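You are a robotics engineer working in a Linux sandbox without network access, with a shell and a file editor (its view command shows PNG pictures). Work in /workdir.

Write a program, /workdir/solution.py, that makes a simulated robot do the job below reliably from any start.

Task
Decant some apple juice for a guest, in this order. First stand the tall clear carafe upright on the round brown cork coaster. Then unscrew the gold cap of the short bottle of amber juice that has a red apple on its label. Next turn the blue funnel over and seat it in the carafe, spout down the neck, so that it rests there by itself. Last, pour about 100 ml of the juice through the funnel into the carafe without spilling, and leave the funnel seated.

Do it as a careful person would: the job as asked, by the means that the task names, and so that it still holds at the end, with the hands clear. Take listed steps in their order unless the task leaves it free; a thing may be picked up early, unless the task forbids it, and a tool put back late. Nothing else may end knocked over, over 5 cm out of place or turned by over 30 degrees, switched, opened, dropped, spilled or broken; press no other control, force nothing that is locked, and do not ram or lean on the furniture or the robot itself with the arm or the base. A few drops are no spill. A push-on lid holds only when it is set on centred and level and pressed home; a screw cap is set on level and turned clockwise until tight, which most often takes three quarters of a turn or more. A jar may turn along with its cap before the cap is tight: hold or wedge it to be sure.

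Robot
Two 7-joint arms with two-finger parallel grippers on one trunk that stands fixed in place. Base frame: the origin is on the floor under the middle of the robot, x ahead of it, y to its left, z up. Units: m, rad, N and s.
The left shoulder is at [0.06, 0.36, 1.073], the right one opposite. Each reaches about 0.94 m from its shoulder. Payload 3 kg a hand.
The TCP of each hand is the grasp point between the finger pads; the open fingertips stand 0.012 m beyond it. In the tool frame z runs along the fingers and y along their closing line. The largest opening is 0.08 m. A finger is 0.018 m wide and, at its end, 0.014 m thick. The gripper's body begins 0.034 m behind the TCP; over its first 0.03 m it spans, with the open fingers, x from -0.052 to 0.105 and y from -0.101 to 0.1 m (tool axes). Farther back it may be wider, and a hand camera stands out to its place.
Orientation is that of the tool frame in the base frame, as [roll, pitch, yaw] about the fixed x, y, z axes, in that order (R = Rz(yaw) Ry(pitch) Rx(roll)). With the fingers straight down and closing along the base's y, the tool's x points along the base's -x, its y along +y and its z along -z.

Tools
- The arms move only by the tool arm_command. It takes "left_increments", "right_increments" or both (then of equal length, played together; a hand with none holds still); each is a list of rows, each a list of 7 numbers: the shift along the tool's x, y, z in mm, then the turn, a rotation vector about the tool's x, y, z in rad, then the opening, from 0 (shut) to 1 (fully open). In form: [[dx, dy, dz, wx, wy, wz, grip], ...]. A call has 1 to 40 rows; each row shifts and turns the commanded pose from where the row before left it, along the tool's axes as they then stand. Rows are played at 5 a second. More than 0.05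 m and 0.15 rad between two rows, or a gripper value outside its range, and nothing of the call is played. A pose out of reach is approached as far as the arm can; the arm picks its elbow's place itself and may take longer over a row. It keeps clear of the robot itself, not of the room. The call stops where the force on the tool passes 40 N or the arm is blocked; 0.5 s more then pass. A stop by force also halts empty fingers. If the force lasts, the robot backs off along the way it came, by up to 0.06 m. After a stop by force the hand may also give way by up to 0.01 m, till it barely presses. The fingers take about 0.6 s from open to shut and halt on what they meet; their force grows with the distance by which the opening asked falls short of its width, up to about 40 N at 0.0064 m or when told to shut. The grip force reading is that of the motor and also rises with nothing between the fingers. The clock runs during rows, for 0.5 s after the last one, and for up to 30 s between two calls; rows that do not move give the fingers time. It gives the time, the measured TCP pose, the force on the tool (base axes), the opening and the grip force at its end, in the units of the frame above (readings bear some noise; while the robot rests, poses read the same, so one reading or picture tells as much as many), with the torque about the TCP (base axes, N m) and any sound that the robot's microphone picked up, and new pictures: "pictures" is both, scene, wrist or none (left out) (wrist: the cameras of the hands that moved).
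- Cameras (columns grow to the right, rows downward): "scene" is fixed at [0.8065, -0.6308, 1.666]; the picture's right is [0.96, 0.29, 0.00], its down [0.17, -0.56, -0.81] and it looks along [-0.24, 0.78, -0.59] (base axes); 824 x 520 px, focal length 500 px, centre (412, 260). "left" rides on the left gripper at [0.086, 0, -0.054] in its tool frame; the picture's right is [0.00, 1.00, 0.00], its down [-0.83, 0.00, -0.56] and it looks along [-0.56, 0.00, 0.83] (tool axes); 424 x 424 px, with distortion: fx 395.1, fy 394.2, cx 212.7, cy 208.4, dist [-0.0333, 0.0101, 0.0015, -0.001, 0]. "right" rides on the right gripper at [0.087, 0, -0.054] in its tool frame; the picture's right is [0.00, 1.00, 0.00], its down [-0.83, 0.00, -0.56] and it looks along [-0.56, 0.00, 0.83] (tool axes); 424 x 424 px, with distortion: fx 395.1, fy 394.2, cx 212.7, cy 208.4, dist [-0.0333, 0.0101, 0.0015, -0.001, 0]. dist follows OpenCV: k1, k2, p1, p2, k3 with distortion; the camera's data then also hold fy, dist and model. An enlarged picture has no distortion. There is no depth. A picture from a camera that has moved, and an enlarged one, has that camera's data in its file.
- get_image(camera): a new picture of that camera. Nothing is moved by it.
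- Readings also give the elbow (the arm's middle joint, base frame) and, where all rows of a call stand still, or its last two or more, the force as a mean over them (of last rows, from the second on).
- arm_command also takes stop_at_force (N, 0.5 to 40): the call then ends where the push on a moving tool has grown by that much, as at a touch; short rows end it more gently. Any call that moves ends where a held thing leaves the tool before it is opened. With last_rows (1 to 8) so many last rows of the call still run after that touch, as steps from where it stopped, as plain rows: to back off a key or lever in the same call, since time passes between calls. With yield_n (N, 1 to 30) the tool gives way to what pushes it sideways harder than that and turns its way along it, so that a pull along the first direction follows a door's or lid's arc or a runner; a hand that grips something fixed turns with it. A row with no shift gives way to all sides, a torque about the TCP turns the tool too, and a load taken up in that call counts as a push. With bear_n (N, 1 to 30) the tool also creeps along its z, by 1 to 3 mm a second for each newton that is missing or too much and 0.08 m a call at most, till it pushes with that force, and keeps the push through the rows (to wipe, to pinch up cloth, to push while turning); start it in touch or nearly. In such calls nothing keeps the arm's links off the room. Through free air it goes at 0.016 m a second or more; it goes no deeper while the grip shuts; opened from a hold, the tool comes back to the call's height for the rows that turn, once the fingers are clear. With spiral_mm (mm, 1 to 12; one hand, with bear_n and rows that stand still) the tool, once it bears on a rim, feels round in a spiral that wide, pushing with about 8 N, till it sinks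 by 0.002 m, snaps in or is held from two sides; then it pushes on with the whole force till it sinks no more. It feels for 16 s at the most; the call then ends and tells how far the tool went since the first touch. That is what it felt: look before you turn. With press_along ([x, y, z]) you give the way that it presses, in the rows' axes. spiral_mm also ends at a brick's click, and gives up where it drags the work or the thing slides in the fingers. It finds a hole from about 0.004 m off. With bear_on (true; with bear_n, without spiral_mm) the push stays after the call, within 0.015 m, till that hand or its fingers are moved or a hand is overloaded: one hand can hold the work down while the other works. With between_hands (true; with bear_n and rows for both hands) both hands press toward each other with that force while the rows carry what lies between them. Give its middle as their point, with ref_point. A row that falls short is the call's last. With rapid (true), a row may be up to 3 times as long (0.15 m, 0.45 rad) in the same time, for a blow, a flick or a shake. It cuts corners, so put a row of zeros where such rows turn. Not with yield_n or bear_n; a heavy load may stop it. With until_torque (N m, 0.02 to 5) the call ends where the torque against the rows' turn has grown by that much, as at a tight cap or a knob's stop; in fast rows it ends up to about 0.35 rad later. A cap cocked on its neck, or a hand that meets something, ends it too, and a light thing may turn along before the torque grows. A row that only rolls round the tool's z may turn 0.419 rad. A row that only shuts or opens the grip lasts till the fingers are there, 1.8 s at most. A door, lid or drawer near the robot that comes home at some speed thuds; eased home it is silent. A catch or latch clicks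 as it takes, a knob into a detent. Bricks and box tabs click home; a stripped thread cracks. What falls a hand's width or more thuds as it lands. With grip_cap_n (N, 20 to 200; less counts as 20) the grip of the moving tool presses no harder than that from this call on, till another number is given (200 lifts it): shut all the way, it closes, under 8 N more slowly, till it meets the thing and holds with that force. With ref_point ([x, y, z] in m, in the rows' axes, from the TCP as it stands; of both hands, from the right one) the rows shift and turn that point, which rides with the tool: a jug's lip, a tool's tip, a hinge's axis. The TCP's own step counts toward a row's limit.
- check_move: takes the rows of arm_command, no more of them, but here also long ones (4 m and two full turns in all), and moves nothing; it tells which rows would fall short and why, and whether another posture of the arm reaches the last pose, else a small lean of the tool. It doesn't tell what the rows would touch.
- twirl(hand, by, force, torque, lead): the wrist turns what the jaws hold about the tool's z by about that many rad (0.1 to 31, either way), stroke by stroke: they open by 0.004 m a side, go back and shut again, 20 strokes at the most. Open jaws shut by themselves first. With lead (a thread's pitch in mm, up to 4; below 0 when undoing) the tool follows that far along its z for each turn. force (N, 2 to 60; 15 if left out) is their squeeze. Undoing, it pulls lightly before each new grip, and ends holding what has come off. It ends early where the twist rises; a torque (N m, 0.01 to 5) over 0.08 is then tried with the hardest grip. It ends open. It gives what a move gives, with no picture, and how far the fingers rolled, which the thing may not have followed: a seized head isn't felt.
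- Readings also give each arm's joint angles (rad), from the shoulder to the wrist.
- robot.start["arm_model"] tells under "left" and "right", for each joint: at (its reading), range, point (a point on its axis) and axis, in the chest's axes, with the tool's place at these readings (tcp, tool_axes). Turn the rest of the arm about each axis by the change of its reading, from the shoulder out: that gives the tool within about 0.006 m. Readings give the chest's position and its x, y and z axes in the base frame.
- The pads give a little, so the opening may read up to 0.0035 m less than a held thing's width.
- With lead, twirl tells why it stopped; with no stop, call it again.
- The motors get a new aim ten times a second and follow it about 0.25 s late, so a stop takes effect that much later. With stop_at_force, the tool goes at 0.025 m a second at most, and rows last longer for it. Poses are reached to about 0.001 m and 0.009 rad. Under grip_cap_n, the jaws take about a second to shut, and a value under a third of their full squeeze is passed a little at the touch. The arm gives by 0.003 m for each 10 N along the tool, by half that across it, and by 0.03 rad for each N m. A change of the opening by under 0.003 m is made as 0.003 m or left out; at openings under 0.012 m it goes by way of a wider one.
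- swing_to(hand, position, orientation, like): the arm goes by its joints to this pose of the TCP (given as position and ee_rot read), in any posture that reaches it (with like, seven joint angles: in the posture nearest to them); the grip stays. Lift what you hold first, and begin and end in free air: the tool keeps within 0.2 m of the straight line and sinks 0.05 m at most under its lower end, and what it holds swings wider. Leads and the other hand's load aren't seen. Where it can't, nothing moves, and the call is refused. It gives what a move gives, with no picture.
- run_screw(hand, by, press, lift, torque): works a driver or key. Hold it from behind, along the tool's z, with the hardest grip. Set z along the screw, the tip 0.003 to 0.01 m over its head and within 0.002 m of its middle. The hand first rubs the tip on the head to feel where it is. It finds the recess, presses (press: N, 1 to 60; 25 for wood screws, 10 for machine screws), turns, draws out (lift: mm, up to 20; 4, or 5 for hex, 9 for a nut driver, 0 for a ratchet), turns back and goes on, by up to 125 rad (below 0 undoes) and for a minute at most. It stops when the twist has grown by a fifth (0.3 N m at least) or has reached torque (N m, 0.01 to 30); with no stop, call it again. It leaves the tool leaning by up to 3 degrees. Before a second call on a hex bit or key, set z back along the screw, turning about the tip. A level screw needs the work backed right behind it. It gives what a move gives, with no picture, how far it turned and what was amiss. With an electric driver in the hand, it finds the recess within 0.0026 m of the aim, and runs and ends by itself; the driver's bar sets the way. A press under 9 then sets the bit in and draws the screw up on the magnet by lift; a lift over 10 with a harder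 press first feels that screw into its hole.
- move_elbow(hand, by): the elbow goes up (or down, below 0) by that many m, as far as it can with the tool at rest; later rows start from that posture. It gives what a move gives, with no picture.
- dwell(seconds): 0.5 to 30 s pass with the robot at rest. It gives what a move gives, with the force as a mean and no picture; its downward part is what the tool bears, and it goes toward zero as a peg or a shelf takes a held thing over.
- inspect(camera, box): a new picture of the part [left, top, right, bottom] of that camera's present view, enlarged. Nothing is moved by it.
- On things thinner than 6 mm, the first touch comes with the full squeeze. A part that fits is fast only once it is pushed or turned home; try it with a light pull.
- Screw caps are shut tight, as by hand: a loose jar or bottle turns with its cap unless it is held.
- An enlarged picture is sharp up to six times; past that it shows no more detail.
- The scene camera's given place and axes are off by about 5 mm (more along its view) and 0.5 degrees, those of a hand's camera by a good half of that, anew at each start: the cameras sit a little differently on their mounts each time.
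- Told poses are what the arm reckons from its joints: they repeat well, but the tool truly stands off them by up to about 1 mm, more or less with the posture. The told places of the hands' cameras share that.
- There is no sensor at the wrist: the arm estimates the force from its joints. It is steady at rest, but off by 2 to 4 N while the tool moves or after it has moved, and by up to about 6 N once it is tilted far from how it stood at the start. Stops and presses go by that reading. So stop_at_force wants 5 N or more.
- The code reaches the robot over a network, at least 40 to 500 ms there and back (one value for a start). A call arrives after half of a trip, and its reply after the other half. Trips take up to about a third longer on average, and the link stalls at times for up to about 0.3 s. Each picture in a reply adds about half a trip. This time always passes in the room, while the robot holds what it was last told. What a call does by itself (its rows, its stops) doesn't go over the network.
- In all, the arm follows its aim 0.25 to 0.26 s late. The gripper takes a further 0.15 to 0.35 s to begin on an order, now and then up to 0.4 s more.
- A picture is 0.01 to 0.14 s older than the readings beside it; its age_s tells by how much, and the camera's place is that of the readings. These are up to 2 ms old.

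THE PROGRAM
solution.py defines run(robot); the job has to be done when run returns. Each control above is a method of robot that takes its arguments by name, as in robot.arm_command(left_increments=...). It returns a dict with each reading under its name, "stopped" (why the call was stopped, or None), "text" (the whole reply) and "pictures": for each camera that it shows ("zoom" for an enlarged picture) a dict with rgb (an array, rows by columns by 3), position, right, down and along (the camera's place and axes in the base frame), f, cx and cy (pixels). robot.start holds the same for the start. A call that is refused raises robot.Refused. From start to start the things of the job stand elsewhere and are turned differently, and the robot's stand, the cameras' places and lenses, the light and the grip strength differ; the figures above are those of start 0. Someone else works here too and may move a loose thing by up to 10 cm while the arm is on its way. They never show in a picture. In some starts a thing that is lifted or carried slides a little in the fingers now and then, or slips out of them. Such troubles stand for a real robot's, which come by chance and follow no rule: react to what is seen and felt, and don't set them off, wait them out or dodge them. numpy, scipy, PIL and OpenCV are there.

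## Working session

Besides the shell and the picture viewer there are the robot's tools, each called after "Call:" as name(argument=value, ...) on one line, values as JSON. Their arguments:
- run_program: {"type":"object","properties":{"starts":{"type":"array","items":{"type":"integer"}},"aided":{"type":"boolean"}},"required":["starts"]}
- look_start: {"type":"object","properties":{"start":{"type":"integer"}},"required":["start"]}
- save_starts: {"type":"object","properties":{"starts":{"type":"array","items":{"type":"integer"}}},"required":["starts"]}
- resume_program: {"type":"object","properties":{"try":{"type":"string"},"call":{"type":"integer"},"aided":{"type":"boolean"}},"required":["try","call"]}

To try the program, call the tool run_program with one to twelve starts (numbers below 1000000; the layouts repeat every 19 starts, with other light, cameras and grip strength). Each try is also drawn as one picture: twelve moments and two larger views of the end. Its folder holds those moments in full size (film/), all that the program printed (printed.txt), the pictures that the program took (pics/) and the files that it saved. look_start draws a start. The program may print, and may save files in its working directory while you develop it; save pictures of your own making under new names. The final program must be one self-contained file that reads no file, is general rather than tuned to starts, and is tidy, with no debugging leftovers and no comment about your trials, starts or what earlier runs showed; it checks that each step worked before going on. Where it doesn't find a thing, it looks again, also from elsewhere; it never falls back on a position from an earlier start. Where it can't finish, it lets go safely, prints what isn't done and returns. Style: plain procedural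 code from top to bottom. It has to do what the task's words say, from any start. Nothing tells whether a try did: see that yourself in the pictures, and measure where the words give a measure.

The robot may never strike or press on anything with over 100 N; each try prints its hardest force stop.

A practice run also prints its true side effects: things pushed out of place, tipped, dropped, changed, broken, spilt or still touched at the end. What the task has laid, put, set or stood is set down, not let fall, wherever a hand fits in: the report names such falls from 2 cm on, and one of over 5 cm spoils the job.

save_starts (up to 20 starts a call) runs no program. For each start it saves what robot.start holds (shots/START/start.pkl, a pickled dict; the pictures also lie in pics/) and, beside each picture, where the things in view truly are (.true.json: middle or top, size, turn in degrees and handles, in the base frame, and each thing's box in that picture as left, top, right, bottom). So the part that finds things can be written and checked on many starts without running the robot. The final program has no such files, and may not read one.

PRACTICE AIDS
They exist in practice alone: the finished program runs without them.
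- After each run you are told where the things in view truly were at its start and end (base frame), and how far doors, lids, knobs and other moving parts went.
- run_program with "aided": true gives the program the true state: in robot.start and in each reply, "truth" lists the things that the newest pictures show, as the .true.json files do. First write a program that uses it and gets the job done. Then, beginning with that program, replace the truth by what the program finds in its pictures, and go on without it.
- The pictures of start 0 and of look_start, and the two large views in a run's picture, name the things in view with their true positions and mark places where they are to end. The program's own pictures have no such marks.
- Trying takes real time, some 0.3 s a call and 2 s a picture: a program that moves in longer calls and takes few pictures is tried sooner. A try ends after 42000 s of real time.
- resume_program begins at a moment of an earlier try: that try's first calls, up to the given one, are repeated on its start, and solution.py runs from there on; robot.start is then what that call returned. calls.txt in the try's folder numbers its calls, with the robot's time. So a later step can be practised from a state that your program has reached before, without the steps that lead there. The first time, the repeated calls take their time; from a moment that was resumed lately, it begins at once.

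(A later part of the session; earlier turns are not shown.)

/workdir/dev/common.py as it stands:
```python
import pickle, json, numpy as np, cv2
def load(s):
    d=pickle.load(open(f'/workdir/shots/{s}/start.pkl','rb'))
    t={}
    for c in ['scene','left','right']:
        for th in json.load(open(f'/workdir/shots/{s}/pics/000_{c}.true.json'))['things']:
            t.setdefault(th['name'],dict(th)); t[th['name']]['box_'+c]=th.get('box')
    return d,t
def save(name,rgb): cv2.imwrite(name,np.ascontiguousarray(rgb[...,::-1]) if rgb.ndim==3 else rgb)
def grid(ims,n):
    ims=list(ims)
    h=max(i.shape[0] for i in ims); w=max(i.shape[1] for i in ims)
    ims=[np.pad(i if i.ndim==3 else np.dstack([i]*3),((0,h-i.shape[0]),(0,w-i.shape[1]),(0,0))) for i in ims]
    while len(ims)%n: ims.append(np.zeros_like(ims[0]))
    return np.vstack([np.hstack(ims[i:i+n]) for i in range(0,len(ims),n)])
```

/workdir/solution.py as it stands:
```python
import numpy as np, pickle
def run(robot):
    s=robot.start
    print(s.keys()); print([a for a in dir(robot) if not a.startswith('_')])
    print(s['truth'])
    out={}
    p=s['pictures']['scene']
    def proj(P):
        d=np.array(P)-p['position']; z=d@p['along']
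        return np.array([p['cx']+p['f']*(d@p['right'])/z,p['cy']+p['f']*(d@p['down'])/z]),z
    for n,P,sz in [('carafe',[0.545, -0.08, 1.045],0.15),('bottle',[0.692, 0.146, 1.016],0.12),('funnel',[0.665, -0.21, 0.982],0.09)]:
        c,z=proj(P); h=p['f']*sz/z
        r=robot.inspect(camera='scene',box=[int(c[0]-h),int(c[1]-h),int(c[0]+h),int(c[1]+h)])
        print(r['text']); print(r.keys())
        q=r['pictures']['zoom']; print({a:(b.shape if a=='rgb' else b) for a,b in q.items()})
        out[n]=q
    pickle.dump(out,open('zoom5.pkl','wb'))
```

```bash
cd /workdir/dev; cat > base.py <<'E'
import numpy as np, cv2, pickle
from scipy.spatial.transform import Rotation
UP = np.array([0.0, 0.0, 1.0])
state = {}
grip = {'left': 1.0, 'right': 1.0}
LOG = []

def pose(R, p):
    T = np.eye(4); T[:3, :3] = R; T[:3, 3] = p
    return T
def turn(v): return Rotation.from_rotvec(v).as_matrix()
def shifted(T, d): return pose(T[:3, :3], T[:3, 3] + d)
def backed(T, d): return shifted(T, -d * T[:3, 2])
def tcp(hand): return pose(Rotation.from_euler('xyz', state[hand + '_ee_rot']).as_matrix(), state[hand + '_position'])
def joints(hand): return np.array(state[hand + '_joint angles'])
def aim(p, yaw, pitch=0.0, roll=0.0):
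    z = np.array([np.cos(pitch) * np.cos(yaw), np.cos(pitch) * np.sin(yaw), -np.sin(pitch)])
    y = np.array([np.sin(yaw), -np.cos(yaw), 0.0])
    return pose(np.column_stack([np.cross(y, z), y, z]) @ turn(roll * UP), p)

def chain(hand, Q):
    m = state['arm_model'][hand]
    n = len(Q)
    R = np.tile(np.array(state['chest axes']).T, (n, 1, 1)); t = np.tile(state['chest position'], (n, 1)).astype(float)
    Rs, ts, P, A = [], [], [], []
    for j in range(7):
        a = np.array(m['axis'][j]); a /= np.linalg.norm(a); p = np.array(m['point'][j])
        P.append(R @ p + t); A.append(R @ a)
        K = np.cross(np.eye(3), a); d = (Q[:, j] - m['at'][j])[:, None, None]
        R = R @ (np.eye(3) + np.sin(d) * K + (1 - np.cos(d)) * (K @ K))
        t = P[-1] - R @ p
        Rs.append(R); ts.append(t)
    T = np.tile(np.eye(4), (n, 1, 1))
    T[:, :3, :3] = R @ np.array(m['tool_axes']).T; T[:, :3, 3] = R @ np.array(m['tcp']) + t
    return T, np.stack(P, 1), np.stack(A, 1)

def solve(hand, goals, Q, steps, pull=0.0):
    lo, hi = np.array(state['arm_model'][hand]['range']).T
    for i in range(steps + 1):
        T, P, A = chain(hand, Q)
        e = np.concatenate([goals[..., :3, 3] - T[:, :3, 3], 0.3 * Rotation.from_matrix(goals[..., :3, :3] @ T[:, :3, :3].transpose(0, 2, 1)).as_rotvec()], 1)
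        if i == steps: break
        J = np.concatenate([np.cross(A, T[:, None, :3, 3] - P), 0.3 * A], 2)
        u = (2 * Q - lo - hi) / (hi - lo)
        g = -pull * u ** 3 if i < steps - 2 else 0 * u
        r = e - np.einsum('nji,nj->ni', J, g)
        dq = g + (J @ np.linalg.solve(J.transpose(0, 2, 1) @ J + 2e-4 * np.eye(6), r[..., None]))[..., 0]
        Q = np.clip(Q + dq / np.maximum(1, np.abs(dq).max(1, keepdims=True) / 0.4), lo, hi)
    return Q, np.linalg.norm(e, axis=1)

def between(A, B, step, arc):
    w = Rotation.from_matrix(A[:3, :3].T @ B[:3, :3]).as_rotvec(); d = B[:3, 3] - A[:3, 3]
    n = int(max(1, np.ceil(np.linalg.norm(d) / step), np.ceil(np.linalg.norm(w) / arc)))
    return [pose(A[:3, :3] @ turn(w * k / n), A[:3, 3] + d * k / n) for k in range(1, n + 1)]

def note(reply, what=''):
    state.update(reply)
    LOG.append((what, {k: v for k, v in reply.items() if k != 'pictures'}))
    extra = [l for l in reply['text'].split('\n') if not l.startswith(('left_', 'right_', 'chest', 'time_s'))]
    if extra or reply['stopped']: print('   >>', what, reply.get('time_s'), reply['stopped'], extra)
    return reply

def move(robot, hand, goals, step=0.03, arc=0.12, **kw):
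    T = tcp(hand); rows = []
    for G in goals:
        for N in between(T, G, step, arc):
            D = np.linalg.inv(T) @ N
            rows.append([*map(float, 1000 * D[:3, 3]), *map(float, Rotation.from_matrix(D[:3, :3]).as_rotvec()), grip[hand]]); T = N
    for i in range(0, len(rows), 40):
        r = note(robot.arm_command(**{hand + '_increments': rows[i:i + 40]}, **kw), 'move ' + hand)
        if r['stopped']: return False
    return True

def jaws(robot, hand, width, **kw):
    grip[hand] = float(np.clip(width / 0.08, 0, 1))
    note(robot.arm_command(**{hand + '_increments': [[0, 0, 0, 0, 0, 0, grip[hand]]] * 3}, **kw), 'jaws ' + hand)
    return state[hand + '_grip_width']

def swing(robot, hand, T, like=None):
    kw = {} if like is None else {'like': [float(v) for v in like]}
    note(robot.swing_to(hand=hand, position=T[:3, 3].tolist(), orientation=Rotation.from_matrix(T[:3, :3]).as_euler('xyz').tolist(), **kw), 'swing ' + hand)

def show(hand, what):
    print(what, hand, 't', state['time_s'], 'p', state[hand + '_position'], 'q', state[hand + '_joint angles'], 'F', state[hand + '_ft_force'], 'M', state[hand + '_torque'], 'w', state[hand + '_grip_width'], state[hand + '_gripper_force'])
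def truth(robot, cam='scene', say=True):
    r = robot.get_image(camera=cam)
    t = {x['name']: x for x in r['truth']}
    if say:
        for k, v in t.items(): print('      ', {a: b for a, b in v.items() if a not in ('size',)})
    return t
E
cat > r1.py <<'E'
from common import *
from base import *
np.set_printoptions(precision=2,suppress=True,linewidth=160)
d,t=load(0); state.update(d)
rng=np.random.default_rng(0)
def sols(hand,T):
    lo,hi=np.array(d['arm_model'][hand]['range']).T
    Q,e=solve(hand,T,rng.uniform(lo,hi,(200,7)),120,0.3)
    Q=Q[e<1e-3]; _,P,A=chain(hand,Q)
    seen=[]
    for q,p,a in zip(Q,P,A):
        if all(np.abs(q-s).max()>0.5 for s in seen):
            seen.append(q); print('  ',q,'marg %.2f'%np.minimum(q-lo,hi-q).min(),'elbow',p[3],'W',p[5],'a6',a[5])
print('carafe R'); sols('right',aim([.645,-.03,1.115],0.5))
print('carafe R'); sols('right',aim([.645,-.03,1.115],1.0))
print('bottle L'); sols('left',aim([.795,.304,1.0],-0.1))
print('bottle L'); sols('left',aim([.795,.304,1.0],-0.7))
print('bottle L'); sols('left',aim([.58,.377,1.0],0))
print('bottle L'); sols('left',aim([.58,.377,1.0],-0.7))
E
python3 r1.py
```

```text
carafe R
carafe R
   [ 2.27 -0.71 -1.68  2.04  2.23  0.42  0.11] marg 0.59 elbow [ 0.26 -0.47  1.31] W [ 0.53 -0.2   1.2 ] a6 [ 0.84 -0.54  0.11]
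   [ 2.31 -1.68 -1.54  1.91 -2.52  0.09 -2.29] marg 0.05 elbow [ 0.33 -0.54  1.04] W [ 0.59 -0.24  1.06] a6 [-0.55  0.36 -0.75]
   [-0.73  0.36  1.21  2.1   2.26  0.68  0.38] marg 0.61 elbow [ 0.21 -0.39  1.36] W [ 0.51 -0.19  1.2 ] a6 [ 0.78 -0.5   0.37]
   [-1.53 -0.4   1.84  2.19  2.45  1.12  0.81] marg 0.41 elbow [ 0.13 -0.21  1.36] W [ 0.48 -0.17  1.18] a6 [ 0.58 -0.37  0.73]
   [ 0.45  0.13 -0.05  2.15  2.33  0.9   0.59] marg 0.53 elbow [ 0.17 -0.31  1.38] W [ 0.49 -0.18  1.19] a6 [ 0.7  -0.45  0.56]
   [-0.83  1.67  1.6   1.9  -2.53  0.09 -2.27] marg 0.06 elbow [ 0.33 -0.54  1.04] W [ 0.59 -0.24  1.06] a6 [-0.54  0.35 -0.77]
   [-0.18  0.16  0.6   2.13  2.3   0.83  0.53] marg 0.56 elbow [ 0.18 -0.34  1.37] W [ 0.5  -0.18  1.19] a6 [ 0.73 -0.47  0.5 ]
   [-0.79  1.57  1.72  2.25  0.33 -0.48  1.31] marg 0.10 elbow [ 0.34 -0.53  1.08] W [ 0.46 -0.16  1.14] a6 [ 0.22 -0.14  0.97]
   [ 2.35 -1.59 -1.4   2.25  0.37 -0.48  1.26] marg 0.09 elbow [ 0.34 -0.53  1.08] W [ 0.46 -0.16  1.14] a6 [ 0.26 -0.17  0.95]
bottle L
bottle L
   [-2.37 -0.81  2.17  1.94  2.58  1.42  0.88] marg 0.29 elbow [0.29 0.23 1.26] W [0.59 0.39 1.06] a6 [-0.41 -0.49 -0.77]
   [ 2.08 -1.18 -1.81  1.79  1.69  0.31  0.21] marg 0.55 elbow [0.28 0.58 1.18] W [0.62 0.42 1.09] a6 [-0.63 -0.75 -0.21]
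   [-0.85  0.79  0.94  1.83  1.93  0.67  0.34] marg 0.93 elbow [0.28 0.51 1.26] W [0.62 0.42 1.08] a6 [-0.61 -0.72 -0.33]
   [ 2.19 -1.53 -1.95  1.49 -1.96 -0.41 -2.71] marg 0.16 elbow [0.31 0.57 1.05] W [0.66 0.47 0.92] a6 [0.59 0.69 0.42]
   [-0.91  1.44  1.09  1.52 -1.75 -0.49 -2.83] marg 0.09 elbow [0.31 0.57 1.08] W [0.65 0.46 0.92] a6 [0.61 0.73 0.3 ]
   [-0.45  0.57  0.43  1.86  2.11  0.93  0.47] marg 0.75 elbow [0.29 0.43 1.3 ] W [0.61 0.41 1.08] a6 [-0.57 -0.68 -0.45]
bottle L
bottle L
   [-1.71  1.61  1.2   2.31 -2.07 -0.25 -2.93] marg 0.12 elbow [0.09 0.68 1.03] W [0.43 0.52 0.91] a6 [0.63 0.75 0.21]
   [ 1.35 -0.82 -1.65  2.52  1.77  0.64  0.2 ] marg 0.52 elbow [0.09 0.61 1.28] W [0.41 0.5  1.09] a6 [-0.63 -0.75 -0.2 ]
   [-0.68  0.09  0.34  2.57  2.03  1.31  0.42] marg 0.46 elbow [0.16 0.4  1.38] W [0.4  0.48 1.08] a6 [-0.59 -0.7  -0.41]
   [-2.11 -0.38  1.76  2.61  2.22  1.63  0.58] marg 0.43 elbow [0.2  0.29 1.36] W [0.39 0.47 1.07] a6 [-0.54 -0.64 -0.55]
   [ 1.43 -1.62 -1.94  2.3  -2.13 -0.25 -2.88] marg 0.11 elbow [0.09 0.68 1.03] W [0.44 0.53 0.92] a6 [0.62 0.74 0.26]
   [ 0.05  0.09 -0.4   2.58  2.06  1.36  0.44] marg 0.46 elbow [0.16 0.39 1.38] W [0.4  0.48 1.08] a6 [-0.58 -0.69 -0.43]
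   [-1.26  0.14  0.92  2.57  2.    1.25  0.39] marg 0.47 elbow [0.15 0.43 1.38] W [0.4  0.48 1.08] a6 [-0.6  -0.71 -0.38]
   [-1.76  0.63  1.45  2.53  1.83  0.81  0.24] marg 0.50 elbow [0.1  0.57 1.32] W [0.41 0.49 1.09] a6 [-0.63 -0.74 -0.24]
```

```bash
cd /workdir/dev; cat >> base.py <<'E'
def best_q(hand, T, seed=0):
    rng=np.random.default_rng(seed)
    lo,hi=np.array(state['arm_model'][hand]['range']).T
    Q0=rng.uniform(lo,hi,(200,7)); Q0[:,:4]=joints(hand)[:4]
    Q,e=solve(hand,T,Q0,120,0.3)
    m=np.minimum(Q-lo,hi-Q).min(1)-1e3*np.maximum(0,e-1e-3)-0.05*np.abs(Q-joints(hand)).sum(1)
    print('best_q',np.round(Q[m.argmax()],2),e[m.argmax()])
    return Q[m.argmax()]
def zoom(robot,cam,P,sz):
    p=robot.get_image(camera=cam)['pictures'][cam] if cam!='scene' else SC[0]
    d=np.array(P)-p['position']; z=d@p['along']
    c=np.array([p['cx']+p['f']*(d@p['right'])/z,p['cy']+p['f']*(d@p['down'])/z]); h=p['f']*sz/z
    H,W=p['rgb'].shape[:2]
    try: return robot.inspect(camera=cam,box=[max(0,int(c[0]-h)),max(0,int(c[1]-h)),min(W,int(c[0]+h)),min(H,int(c[1]+h))])['pictures']['zoom']
    except robot.Refused as e: print('refused',e)
SC=[]
def init(robot):
    state.update(robot.start)
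    SC.append(robot.start['pictures']['scene'] if 'scene' in robot.start.get('pictures',{}) else robot.get_image(camera='scene')['pictures']['scene'])
E
cat > e1.py <<'E'
def run(robot):
    init(robot)
    zoom(robot,'scene',tcp('right')[:3,3]+[-0.02,0,0.08],0.12)
    t={x['name']:x for x in state['truth']}
    c=np.array(t['carafe']['centre']); k=np.array(t['coaster']['centre'])
    G=backed(aim([c[0],c[1],0.92+0.197],1.05),0.004)
    H=shifted(backed(G,0.1),[0,0,0.25])
    swing(robot,'right',H,best_q('right',H)); show('right','hover')
    zoom(robot,'scene',tcp('right')[:3,3]+[-0.02,0,0.02],0.2)
    q=joints('right')[None]
    def pred(goals):
        q=joints('right')[None]; T=tcp('right')
        for g in goals:
            for N in between(T,g,0.02,0.1): q,e=solve('right',N,q,4)
            T=g
        print('  pred',np.round(q[0],3),e)
    pred([backed(G,0.1)]); move(robot,'right',[backed(G,0.1)],pictures='both'); show('right','pre')
    t=truth(robot)
    c=np.array(t['carafe']['centre']); G=backed(aim([c[0],c[1],0.92+0.197],1.05),0.004)
    pred([G]); move(robot,'right',[backed(G,0.1),G],step=0.015,pictures='wrist'); show('right','at')
    zoom(robot,'scene',G[:3,3],0.15)
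    jaws(robot,'right',0); show('right','shut')
    move(robot,'right',[shifted(G,[0,0,0.025])],step=0.005); show('right','lift')
    note(robot.dwell(seconds=1)); show('right','dwell')
    t=truth(robot); k=np.array(t['coaster']['centre'])
    P=backed(aim([k[0],k[1],0.926+0.197],1.15),0.004)
    pred([shifted(P,[0,0,0.02])]); move(robot,'right',[shifted(P,[0,0,0.02])],step=0.015); show('right','over')
    move(robot,'right',[shifted(P,[0,0,-0.01])],step=0.002,stop_at_force=6); show('right','down')
    jaws(robot,'right',0.08); show('right','open')
    move(robot,'right',[backed(P,0.1),shifted(backed(P,0.1),[0,0,0.25])],pictures='both'); show('right','up')
    truth(robot)
    print(state['text'])
E
cat base.py e1.py > ../solution.py
```

```text
(no output)
```

Call:
run_program(starts=[5], aided=true)

```text
start 5: the program ran to its end; ended at 25 s after 16 calls; force stops 0; side effects: none; picture: runs/003_start5/film.png
truly, at the start (base frame, m): carafe middle [0.545, -0.08, 1.045], turned -90.0 degrees; coaster middle [0.591, 0.049, 0.923], turned 177.0 degrees; apple juice bottle middle [0.692, 0.146, 1.016], turned 169.0 degrees; funnel middle [0.665, -0.21, 0.982], turned -90.0 degrees; apple juice bottle cap middle [0.692, 0.146, 1.106], turned 169.0 degrees
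truly, at the end (base frame, m): carafe middle [0.603, 0.044, 1.051], turned -87.0 degrees; coaster middle [0.592, 0.049, 0.923], turned 177.0 degrees; apple juice bottle middle [0.692, 0.146, 1.016], turned 169.0 degrees; funnel middle [0.665, -0.21, 0.982], turned -90.0 degrees; apple juice bottle cap middle [0.692, 0.146, 1.106], turned 169.0 degrees
0] M [0.45, -0.1, -0.1] w 0.0547 55.6
   >> move right 19.4 stopped in row 14 (right hand): the force on the tool changed by as much as was asked; the commanded pose now lies on the row's line, as far along as the tool got ["right joints allow a turn about the tool's z of: [1.396, -4.189]", "stopped in row 14 (right hand): the force on the tool changed by as much as was asked; the commanded pose now lies on the row's line, as far along as the tool got"]
down right t 19.4 p [0.5897, 0.0457, 1.1225] q [0.85, 0.115, -0.321, 2.161, 2.323, 0.911, 0.625] F [-2.3, 0.0, -10.6] M [0.57, -0.03, 0.0] w 0.0547 55.2
   >> jaws right 21.1 None ["right joints allow a turn about the tool's z of: [1.396, -4.189]"]
open right t 21.1 p [0.5898, 0.0457, 1.1225] q [0.848, 0.117, -0.323, 2.159, 2.311, 0.918, 0.632] F [-2.2, -1.1, -7.0] M [0.59, -0.09, -0.01] w 0.0796 0.2
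   >> move right 24.3 None ["right joints allow a turn about the tool's z of: [0.873, -4.887]"]
up right t 24.3 p [0.5476, -0.0463, 1.374] q [0.798, -0.361, -0.274, 2.114, 1.749, 0.616, 1.236] F [-2.2, -0.6, -6.2] M [0.35, 0.15, -0.1] w 0.0796 0.0
       {'name': 'carafe', 'centre': [0.603, 0.044, 1.051], 'yaw': -87.0, 'tilt': 0, 'foot_top_z': [0.926, 1.176]}
       {'name': 'coaster', 'centre': [0.592, 0.049, 0.923], 'yaw': 177.0, 'tilt': 0, 'foot_top_z': [0.92, 0.926]}
       {'name': 'apple juice bottle', 'centre': [0.692, 0.146, 1.016], 'yaw': 169.0, 'tilt': 0, 'foot_top_z': [0.92, 1.113]}
       {'name': 'funnel', 'centre': [0.665, -0.21, 0.982], 'yaw': -90.0, 'tilt': 0, 'foot_top_z': [0.92, 1.045]}
       {'name': 'apple juice bottle cap', 'centre': [0.692, 0.146, 1.106], 'yaw': 169.0, 'tilt': 0, 'foot_top_z': [1.096, 1.116]}
time_s: 24.3
left_position: [0.4438, 0.1958, 1.381]
left_ee_rot: [-3.141, 0.0, 3.139]
left_ft_force: [-1.2, 0.5, -1.4]
left_torque: [-0.02, -0.01, -0.07]
left_grip_width: 0.0799
left_gripper_force: 0.1
left_joint angles: [0.201, -0.307, 0.152, 1.583, 0.047, 1.862, 0.358]
left_elbow: [0.0401, 0.351, 1.3989]
right_position: [0.5476, -0.0463, 1.374]
right_ee_rot: [-3.016, -1.571, 1.022]
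right_ft_force: [-2.2, -0.6, -6.2]
right_torque: [0.35, 0.15, -0.1]
right_grip_width: 0.0796
right_gripper_force: 0.0
right_joint angles: [0.798, -0.361, -0.274, 2.114, 1.749, 0.616, 1.236]
right_elbow: [0.0499, -0.402, 1.397]
right joints allow a turn about the tool's z of: [0.873, -4.887]
chest position: [0.0001, 0.0, 1.073]
chest axes: [[1.0, 0.0, -0.0001], [0.0, 1.0, -0.0001], [0.0001, 0.0001, 1.0]]
```

```bash
ls /workdir/runs/*/pics | tail -30
```

```text
/workdir/runs/003_start5/pics:
000_left.json
000_left.png
000_right.json
000_right.png
000_scene.json
000_scene.png
001_zoom.json
001_zoom.png
003_zoom.json
003_zoom.png
004_right.json
004_right.png
004_scene.json
004_scene.png
005_scene.json
005_scene.png
006_right.json
006_right.png
007_zoom.json
007_zoom.png
012_scene.json
012_scene.png
017_right.json
017_right.png
017_scene.json
017_scene.png
018_scene.json
018_scene.png
```

```bash
cd /workdir; grep -v "joints allow" runs/003_start5/printed.txt | grep -v "'name': '[fa]" | head -30; cd dev; cat > mont.py <<'E'
import sys,glob,cv2
from common import *
run=glob.glob(f'/workdir/runs/{sys.argv[1]}_*')[0]; n=int(sys.argv[2])
fs=[]
for a in sys.argv[3:]: fs+=sorted(glob.glob(f'{run}/pics/{a}*.png')) or sorted(glob.glob(f'{run}/{a}*.png'))
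ims=[]
for f in fs:
    im=cv2.imread(f); cv2.putText(im,f.split('/')[-1][:-4],(5,18),0,0.6,(0,0,255),2); ims.append(im)
g=grid(ims,n)
s=min(1,1700/g.shape[1],1400/g.shape[0])
cv2.imwrite('/workdir/dev/m.png',cv2.resize(g,None,fx=s,fy=s,interpolation=cv2.INTER_AREA))
E
python3 mont.py 003 2 001 003 007 012 004_r 006
```

```text
best_q [ 0.67 -0.71 -0.3   2.41  1.59  0.6   1.31] 3.635006998700035e-08
hover right t 3.1 p [0.4935, -0.1702, 1.367] q [0.67, -0.712, -0.298, 2.405, 1.592, 0.593, 1.309] F [-1.9, -0.5, -6.4] M [0.54, -0.03, 0.09] w 0.0799 0.1
  pred [ 0.71  -0.461 -0.543  2.725  2.004  0.92   0.58 ] [8.37608112e-10]
pre right t 5.7 p [0.4927, -0.1706, 1.1168] q [0.695, -0.457, -0.531, 2.728, 2.011, 0.929, 0.576] F [-2.1, 0.4, -7.0] M [0.53, 0.04, 0.05] w 0.0799 0.2
       {'name': 'carafe', 'centre': [0.545, -0.08, 1.045], 'yaw': -90.0, 'tilt': 0, 'foot_top_z': [0.92, 1.17]}
       {'name': 'coaster', 'centre': [0.591, 0.049, 0.923], 'yaw': 177.0, 'tilt': 0, 'foot_top_z': [0.92, 0.926]}
       {'name': 'bar spoon', 'centre': [0.84, -0.061, 0.932], 'yaw': -95.0, 'tilt': 0, 'foot_top_z': [0.918, 0.946]}
  pred [ 0.815 -0.193 -0.457  2.507  2.238  0.931  0.539] [2.86628679e-10]
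at right t 8.1 p [0.5426, -0.0826, 1.1169] q [0.799, -0.194, -0.438, 2.508, 2.241, 0.925, 0.546] F [-3.3, -0.5, -5.4] M [0.24, -0.17, 0.0] w 0.0799 0.0
shut right t 9.9 p [0.5434, -0.0828, 1.1163] q [0.798, -0.188, -0.44, 2.505, 2.231, 0.934, 0.553] F [-2.4, -1.3, -6.3] M [0.42, -0.09, 0.02] w 0.0547 55.3
lift right t 11.7 p [0.5426, -0.0832, 1.1425] q [0.796, -0.244, -0.419, 2.489, 2.213, 0.866, 0.586] F [-3.1, -0.5, -10.7] M [0.42, -0.12, -0.41] w 0.0547 54.8
dwell right t 13.3 p [0.5426, -0.0832, 1.1423] q [0.796, -0.244, -0.421, 2.489, 2.215, 0.867, 0.586] F [-3.1, -0.5, -10.7] M [0.42, -0.1, -0.41] w 0.0547 54.9
       {'name': 'carafe', 'centre': [0.545, -0.081, 1.071], 'yaw': -91.0, 'tilt': 0, 'foot_top_z': [0.946, 1.197]}
       {'name': 'coaster', 'centre': [0.591, 0.049, 0.923], 'yaw': 177.0, 'tilt': 0, 'foot_top_z': [0.92, 0.926]}
       {'name': 'bar spoon', 'centre': [0.84, -0.061, 0.932], 'yaw': -95.0, 'tilt': 0, 'foot_top_z': [0.918, 0.946]}
       {'name': 'measuring teaspoon', 'centre': [0.799, 0.185, 0.923], 'yaw': -81.0, 'tilt': 9, 'foot_top_z': [0.908, 0.938]}
  pred [ 0.883  0.084 -0.35   2.148  2.295  0.881  0.659] [3.74453302e-10]
over right t 16.0 p [0.5891, 0.0456, 1.1437] q [0.86, 0.08, -0.325, 2.147, 2.297, 0.871, 0.658] F [-2.9, -1.5, -12.0] M [0.45, -0.1, -0.1] w 0.0547 55.6
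down right t 19.4 p [0.5897, 0.0457, 1.1225] q [0.85, 0.115, -0.321, 2.161, 2.323, 0.911, 0.625] F [-2.3, 0.0, -10.6] M [0.57, -0.03, 0.0] w 0.0547 55.2
open right t 21.1 p [0.5898, 0.0457, 1.1225] q [0.848, 0.117, -0.323, 2.159, 2.311, 0.918, 0.632] F [-2.2, -1.1, -7.0] M [0.59, -0.09, -0.01] w 0.0796 0.2
up right t 24.3 p [0.5476, -0.0463, 1.374] q [0.798, -0.361, -0.274, 2.114, 1.749, 0.616, 1.236] F [-2.2, -0.6, -6.2] M [0.35, 0.15, -0.1] w 0.0796 0.0
       {'name': 'carafe', 'centre': [0.603, 0.044, 1.051], 'yaw': -87.0, 'tilt': 0, 'foot_top_z': [0.926, 1.176]}
       {'name': 'coaster', 'centre': [0.592, 0.049, 0.923], 'yaw': 177.0, 'tilt': 0, 'foot_top_z': [0.92, 0.926]}
time_s: 24.3
left_position: [0.4438, 0.1958, 1.381]
left_ee_rot: [-3.141, 0.0, 3.139]
left_ft_force: [-1.2, 0.5, -1.4]
left_torque: [-0.02, -0.01, -0.07]
```

View /workdir/dev/m.png

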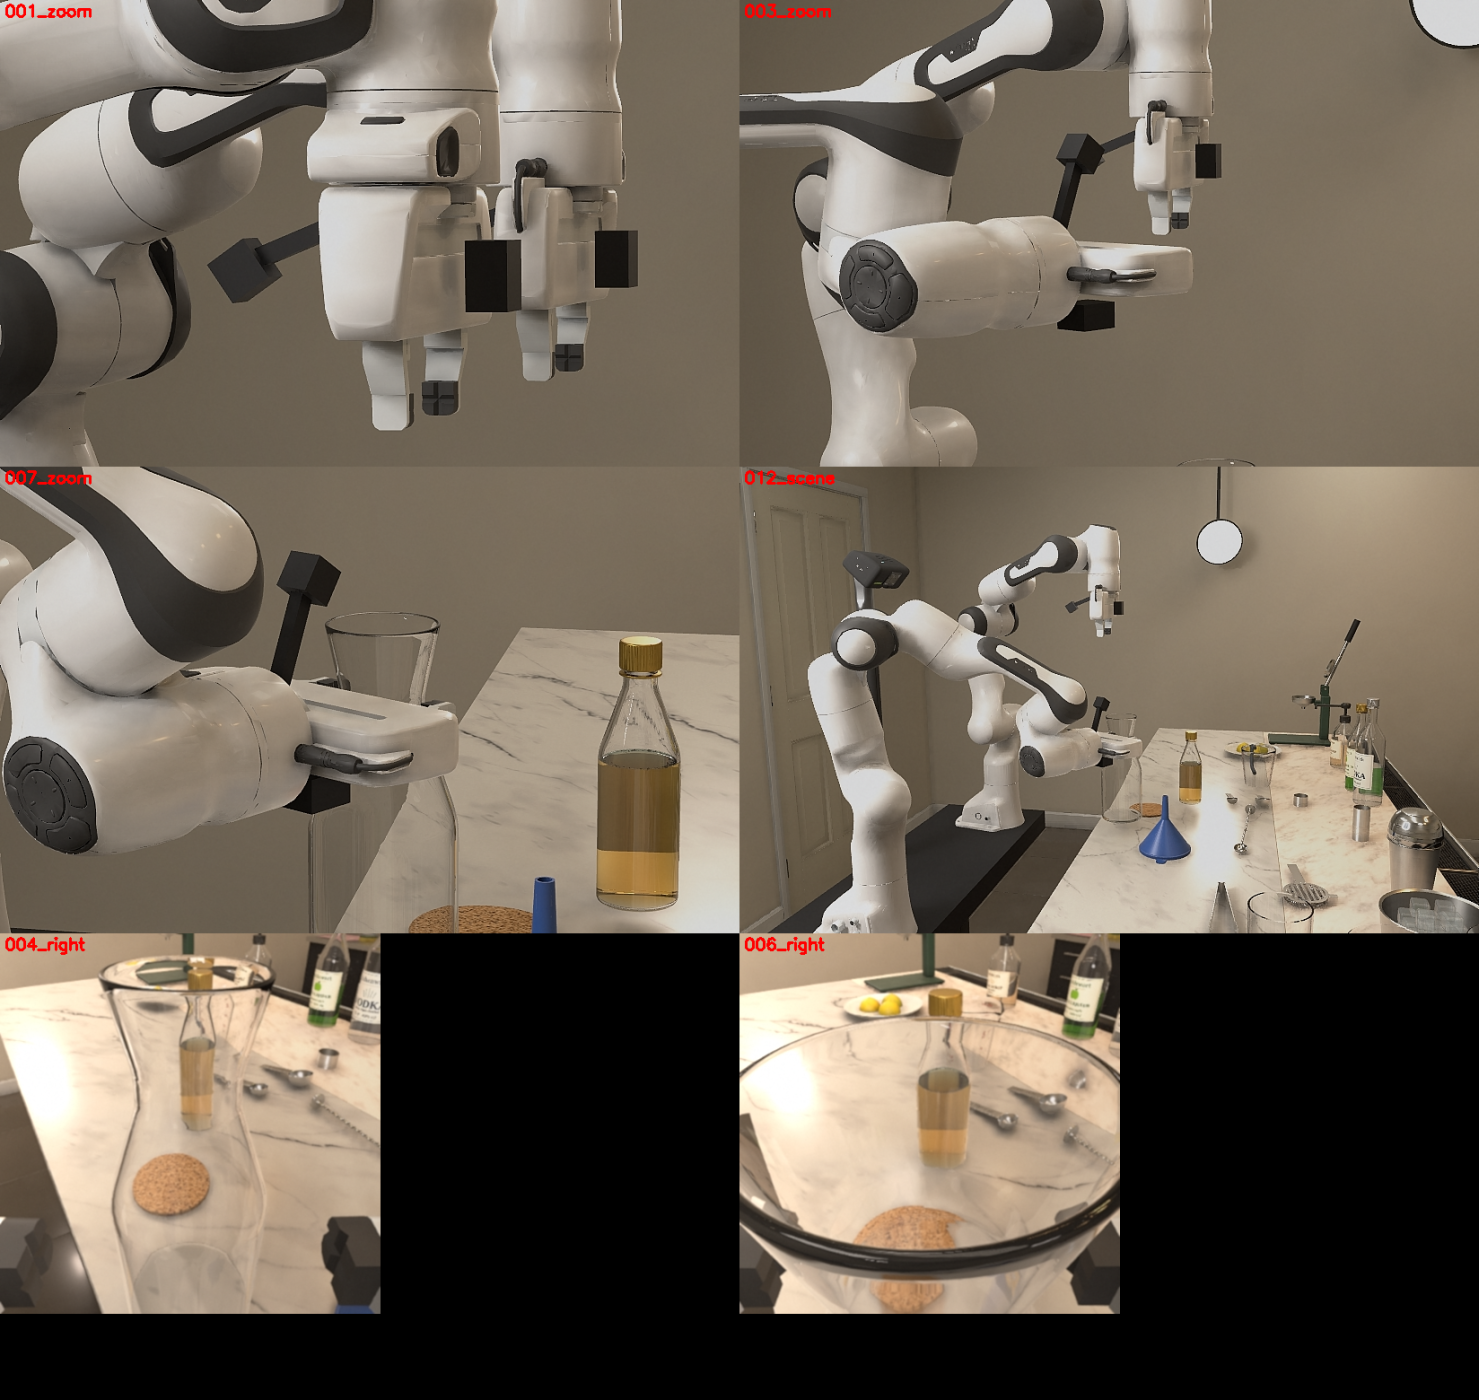

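```bash
cd /workdir/dev; cat ../runs/003_start5/calls.txt; sed -i "s/('left_', 'right_', 'chest', 'time_s')/('left_', 'right_', 'chest', 'time_s', 'left joints', 'right joints', 'stopped')/" base.py; sed -i "s/for k, v in t.items(): print('      ', {a: b for a, b in v.items() if a not in ('size',)})/for k, v in t.items():\n            if say is True and k in ('carafe','coaster','funnel','apple juice bottle','apple juice bottle cap') or say is not True and any(s in k for s in say): print('      ', *[f'{a}={b}' for a, b in v.items() if a not in ('size','box')])/" base.py
cat > e2.py <<'E'
def run(robot):
    init(robot); grip['right']=0.0
    S=['carafe']
    show('right','start'); truth(robot,'right',S)
    k=[0.591,0.049]
    P=backed(aim([k[0],k[1],0.926+0.197],1.15),0.004)
    move(robot,'right',[shifted(P,[0,0,0.02])],step=0.015); show('right','over'); truth(robot,'right',S)
    move(robot,'right',[shifted(P,[0,0,-0.01])],step=0.002,stop_at_force=6); show('right','down'); truth(robot,'right',S)
    jaws(robot,'right',0.08); show('right','open'); truth(robot,'right',S)
    move(robot,'right',[backed(P,0.1)]); show('right','back'); truth(robot,'right',S)
E
cat base.py e2.py > ../solution.py
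```

```text
1 0.1 s inspect
2 3.1 s swing_to
3 3.2 s inspect
4 5.7 s arm_command
5 5.9 s get_image
6 8.1 s arm_command
7 8.2 s inspect
8 9.9 s arm_command
9 11.7 s arm_command
10 13.3 s dwell
11 13.4 s get_image
12 16.0 s arm_command
13 19.4 s arm_command
14 21.1 s arm_command
15 24.3 s arm_command
16 24.4 s get_image
```

Call:
resume_program(try="003_start5", call=11, aided=true)

```text
start 5: the program ran to its end; ended at 23 s after 9 calls; force stops 0; side effects: none; picture: runs/004_start5/film.png
truly, at the start (base frame, m): carafe middle [0.545, -0.08, 1.045], turned -90.0 degrees; coaster middle [0.591, 0.049, 0.923], turned 177.0 degrees; apple juice bottle middle [0.692, 0.146, 1.016], turned 169.0 degrees; funnel middle [0.665, -0.21, 0.982], turned -90.0 degrees; apple juice bottle cap middle [0.692, 0.146, 1.106], turned 169.0 degrees
truly, at the end (base frame, m): carafe middle [0.604, 0.046, 1.051], turned -101.0 degrees; coaster middle [0.591, 0.049, 0.923], turned 177.0 degrees; apple juice bottle middle [0.692, 0.146, 1.016], turned 169.0 degrees; funnel middle [0.665, -0.21, 0.982], turned -90.0 degrees; apple juice bottle cap middle [0.692, 0.146, 1.106], turned 169.0 degrees; bar spoon middle [0.84, -0.061, 0.932], turned -95.0 degrees; measuring teaspoon middle [0.799, 0.185, 0.923], turned -81.0 degrees; measuring tablespoon middle [0.882, 0.176, 0.925], turned -86.0 degrees
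start right t 13.4 p [0.5426, -0.0832, 1.1424] q [0.796, -0.244, -0.421, 2.489, 2.215, 0.867, 0.586] F [-3.2, -0.5, -10.5] M [0.42, -0.11, -0.41] w 0.0547 54.7
       name=carafe centre=[0.545, -0.081, 1.071] yaw=-91.0 tilt=0 foot_top_z=[0.946, 1.197]
over right t 16.1 p [0.5894, 0.0455, 1.1436] q [0.86, 0.082, -0.325, 2.145, 2.293, 0.871, 0.658] F [-3.5, -1.2, -11.4] M [0.37, -0.03, -0.14] w 0.0547 54.5
       name=carafe centre=[0.591, 0.048, 1.072] yaw=-85.0 tilt=0 foot_top_z=[0.947, 1.198]
   >> move right 19.7 stopped in row 14 (right hand): the force on the tool changed by as much as was asked; the commanded pose now lies on the row's line, as far along as the tool got []
down right t 19.7 p [0.5898, 0.046, 1.1224] q [0.848, 0.117, -0.321, 2.161, 2.325, 0.918, 0.625] F [-2.5, -0.7, -9.5] M [0.44, -0.11, 0.14] w 0.0547 54.9
       name=carafe centre=[0.591, 0.049, 1.051] yaw=-85.0 tilt=0 foot_top_z=[0.926, 1.177]
open right t 21.4 p [0.5898, 0.0454, 1.1231] q [0.846, 0.115, -0.321, 2.161, 2.314, 0.922, 0.63] F [-2.2, -0.4, -5.3] M [0.45, -0.07, -0.07] w 0.0796 0.4
       name=carafe centre=[0.605, 0.048, 1.051] yaw=-98.0 tilt=0 foot_top_z=[0.926, 1.176]
back right t 23.0 p [0.5477, -0.0456, 1.1223] q [0.766, -0.113, -0.368, 2.428, 2.183, 0.986, 0.613] F [-2.8, 0.3, -6.4] M [0.55, -0.05, -0.15] w 0.0796 0.1
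       name=carafe centre=[0.604, 0.046, 1.051] yaw=-101.0 tilt=0 foot_top_z=[0.926, 1.176]
```

```bash
cd /workdir/dev; cat > e2.py <<'E'
def run(robot):
    init(robot); grip['right']=0.0
    S=['carafe']
    show('right','start'); truth(robot,'right',S)
    for w in [0.05,0.054,0.058,0.062,0.068,0.08]:
        jaws(robot,'right',w); show('right','open'); truth(robot,'right',S)
    P=tcp('right')
    for cap in [20,200]:
      for dz in [0,-0.004]:
        move(robot,'right',[shifted(P,[0,0,dz])])
        jaws(robot,'right',0,grip_cap_n=cap); show('right','shut'); truth(robot,'right',S)
        jaws(robot,'right',0.08); show('right','open'); truth(robot,'right',S)
E
cat base.py e2.py > ../solution.py
```

```text
(no output)
```

Call:
resume_program(try="003_start5", call=13, aided=true)

```text
start 5: the program ran to its end; ended at 50 s after 34 calls; force stops 0; side effects: none; picture: runs/005_start5/film.png
truly, at the start (base frame, m): carafe middle [0.545, -0.08, 1.045], turned -90.0 degrees; coaster middle [0.591, 0.049, 0.923], turned 177.0 degrees; apple juice bottle middle [0.692, 0.146, 1.016], turned 169.0 degrees; funnel middle [0.665, -0.21, 0.982], turned -90.0 degrees; apple juice bottle cap middle [0.692, 0.146, 1.106], turned 169.0 degrees
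truly, at the end (base frame, m): carafe middle [0.592, 0.05, 1.051], turned -83.0 degrees; coaster middle [0.59, 0.049, 0.923], turned 177.0 degrees; apple juice bottle middle [0.692, 0.146, 1.016], turned 169.0 degrees; funnel middle [0.665, -0.21, 0.982], turned -90.0 degrees; apple juice bottle cap middle [0.692, 0.146, 1.106], turned 169.0 degrees; measuring teaspoon middle [0.799, 0.185, 0.923], turned -81.0 degrees; bar spoon middle [0.84, -0.061, 0.932], turned -95.0 degrees; measuring tablespoon middle [0.882, 0.176, 0.925], turned -86.0 degrees
5, 0.047, 1.051] yaw=-85.0 tilt=0 foot_top_z=[0.926, 1.177]
open right t 27.6 p [0.5898, 0.0453, 1.1231] q [0.846, 0.115, -0.321, 2.159, 2.311, 0.918, 0.63] F [-3.4, 0.0, -5.7] M [0.31, -0.11, -0.23] w 0.068 0.0
       name=carafe centre=[0.596, 0.047, 1.051] yaw=-85.0 tilt=0 foot_top_z=[0.926, 1.176]
open right t 29.3 p [0.5898, 0.0453, 1.123] q [0.846, 0.115, -0.321, 2.159, 2.311, 0.918, 0.63] F [-3.5, 0.0, -5.7] M [0.32, -0.11, -0.21] w 0.0799 0.0
       name=carafe centre=[0.596, 0.047, 1.051] yaw=-85.0 tilt=0 foot_top_z=[0.926, 1.176]
shut right t 33.5 p [0.5891, 0.0456, 1.1226] q [0.846, 0.115, -0.319, 2.161, 2.316, 0.918, 0.62] F [-1.8, -0.9, -5.3] M [0.53, -0.18, -0.08] w 0.0547 16.4
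       name=carafe centre=[0.592, 0.049, 1.051] yaw=-84.0 tilt=0 foot_top_z=[0.926, 1.177]
open right t 35.2 p [0.5891, 0.0456, 1.1226] q [0.846, 0.115, -0.319, 2.161, 2.316, 0.918, 0.621] F [-3.1, -0.4, -5.8] M [0.52, -0.14, -0.09] w 0.0799 0.1
       name=carafe centre=[0.593, 0.049, 1.051] yaw=-84.0 tilt=0 foot_top_z=[0.926, 1.176]
shut right t 39.2 p [0.5902, 0.0453, 1.1195] q [0.843, 0.122, -0.319, 2.161, 2.32, 0.929, 0.627] F [-1.5, -0.3, -3.3] M [0.35, 0.02, 0.01] w 0.0562 16.4
       name=carafe centre=[0.592, 0.049, 1.051] yaw=-84.0 tilt=0 foot_top_z=[0.926, 1.176]
open right t 41.0 p [0.5903, 0.0453, 1.1187] q [0.843, 0.124, -0.319, 2.162, 2.32, 0.929, 0.627] F [-2.6, 0.1, -6.4] M [0.45, -0.04, 0.02] w 0.0799 0.1
       name=carafe centre=[0.592, 0.049, 1.051] yaw=-84.0 tilt=0 foot_top_z=[0.926, 1.176]
shut right t 43.7 p [0.5899, 0.045, 1.1232] q [0.843, 0.113, -0.318, 2.159, 2.309, 0.911, 0.632] F [-2.0, -0.4, -6.8] M [0.43, -0.06, -0.05] w 0.0544 55.2
       name=carafe centre=[0.592, 0.049, 1.051] yaw=-84.0 tilt=0 foot_top_z=[0.926, 1.176]
open right t 45.4 p [0.5899, 0.0449, 1.1232] q [0.843, 0.113, -0.318, 2.159, 2.309, 0.911, 0.632] F [-2.7, -0.6, -6.3] M [0.4, -0.06, -0.04] w 0.0799 0.0
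       name=carafe centre=[0.592, 0.049, 1.051] yaw=-84.0 tilt=0 foot_top_z=[0.926, 1.176]
shut right t 48.6 p [0.5892, 0.0453, 1.1195] q [0.84, 0.12, -0.316, 2.164, 2.316, 0.932, 0.618] F [-0.5, 0.2, -5.3] M [0.41, -0.13, 0.0] w 0.0558 53.5
       name=carafe centre=[0.591, 0.049, 1.051] yaw=-83.0 tilt=0 foot_top_z=[0.926, 1.176]
open right t 50.3 p [0.5891, 0.0453, 1.119] q [0.84, 0.122, -0.316, 2.164, 2.318, 0.932, 0.618] F [-2.0, -1.2, -6.7] M [0.46, -0.05, 0.05] w 0.0799 0.0
       name=carafe centre=[0.592, 0.05, 1.051] yaw=-83.0 tilt=0 foot_top_z=[0.926, 1.176]
```

```bash
cd /workdir; cat runs/005*/printed.txt | sed 's/q \[[^]]*\]//'
```

```text
start right t 19.4 p [0.5896, 0.0457, 1.1225]  F [-2.3, 0.0, -10.6] M [0.57, -0.03, 0.0] w 0.0547 54.7
       name=carafe centre=[0.591, 0.048, 1.051] yaw=-85.0 tilt=0 foot_top_z=[0.926, 1.177]
open right t 21.0 p [0.5897, 0.0457, 1.1225]  F [-2.0, -1.2, -12.0] M [0.55, -0.09, 0.07] w 0.0547 33.5
       name=carafe centre=[0.591, 0.048, 1.051] yaw=-84.0 tilt=0 foot_top_z=[0.926, 1.176]
open right t 22.3 p [0.5899, 0.0457, 1.1228]  F [-1.8, 0.5, -10.7] M [0.52, -0.12, -0.04] w 0.0547 22.9
       name=carafe centre=[0.592, 0.048, 1.051] yaw=-84.0 tilt=1 foot_top_z=[0.926, 1.177]
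open right t 24.1 p [0.59, 0.0453, 1.1231]  F [-1.4, 0.0, -4.8] M [0.43, -0.17, -0.2] w 0.058 0.8
       name=carafe centre=[0.594, 0.047, 1.052] yaw=-86.0 tilt=1 foot_top_z=[0.926, 1.178]
open right t 25.9 p [0.5898, 0.0452, 1.1221]  F [-2.8, -0.4, -5.5] M [0.31, -0.12, -0.21] w 0.0619 0.5
       name=carafe centre=[0.595, 0.047, 1.051] yaw=-85.0 tilt=0 foot_top_z=[0.926, 1.177]
open right t 27.6 p [0.5898, 0.0453, 1.1231]  F [-3.4, 0.0, -5.7] M [0.31, -0.11, -0.23] w 0.068 0.0
       name=carafe centre=[0.596, 0.047, 1.051] yaw=-85.0 tilt=0 foot_top_z=[0.926, 1.176]
open right t 29.3 p [0.5898, 0.0453, 1.123]  F [-3.5, 0.0, -5.7] M [0.32, -0.11, -0.21] w 0.0799 0.0
       name=carafe centre=[0.596, 0.047, 1.051] yaw=-85.0 tilt=0 foot_top_z=[0.926, 1.176]
shut right t 33.5 p [0.5891, 0.0456, 1.1226]  F [-1.8, -0.9, -5.3] M [0.53, -0.18, -0.08] w 0.0547 16.4
       name=carafe centre=[0.592, 0.049, 1.051] yaw=-84.0 tilt=0 foot_top_z=[0.926, 1.177]
open right t 35.2 p [0.5891, 0.0456, 1.1226]  F [-3.1, -0.4, -5.8] M [0.52, -0.14, -0.09] w 0.0799 0.1
       name=carafe centre=[0.593, 0.049, 1.051] yaw=-84.0 tilt=0 foot_top_z=[0.926, 1.176]
shut right t 39.2 p [0.5902, 0.0453, 1.1195]  F [-1.5, -0.3, -3.3] M [0.35, 0.02, 0.01] w 0.0562 16.4
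       name=carafe centre=[0.592, 0.049, 1.051] yaw=-84.0 tilt=0 foot_top_z=[0.926, 1.176]
open right t 41.0 p [0.5903, 0.0453, 1.1187]  F [-2.6, 0.1, -6.4] M [0.45, -0.04, 0.02] w 0.0799 0.1
       name=carafe centre=[0.592, 0.049, 1.051] yaw=-84.0 tilt=0 foot_top_z=[0.926, 1.176]
shut right t 43.7 p [0.5899, 0.045, 1.1232]  F [-2.0, -0.4, -6.8] M [0.43, -0.06, -0.05] w 0.0544 55.2
       name=carafe centre=[0.592, 0.049, 1.051] yaw=-84.0 tilt=0 foot_top_z=[0.926, 1.176]
open right t 45.4 p [0.5899, 0.0449, 1.1232]  F [-2.7, -0.6, -6.3] M [0.4, -0.06, -0.04] w 0.0799 0.0
       name=carafe centre=[0.592, 0.049, 1.051] yaw=-84.0 tilt=0 foot_top_z=[0.926, 1.176]
shut right t 48.6 p [0.5892, 0.0453, 1.1195]  F [-0.5, 0.2, -5.3] M [0.41, -0.13, 0.0] w 0.0558 53.5
       name=carafe centre=[0.591, 0.049, 1.051] yaw=-83.0 tilt=0 foot_top_z=[0.926, 1.176]
open right t 50.3 p [0.5891, 0.0453, 1.119]  F [-2.0, -1.2, -6.7] M [0.46, -0.05, 0.05] w 0.0799 0.0
       name=carafe centre=[0.592, 0.05, 1.051] yaw=-83.0 tilt=0 foot_top_z=[0.926, 1.176]
```

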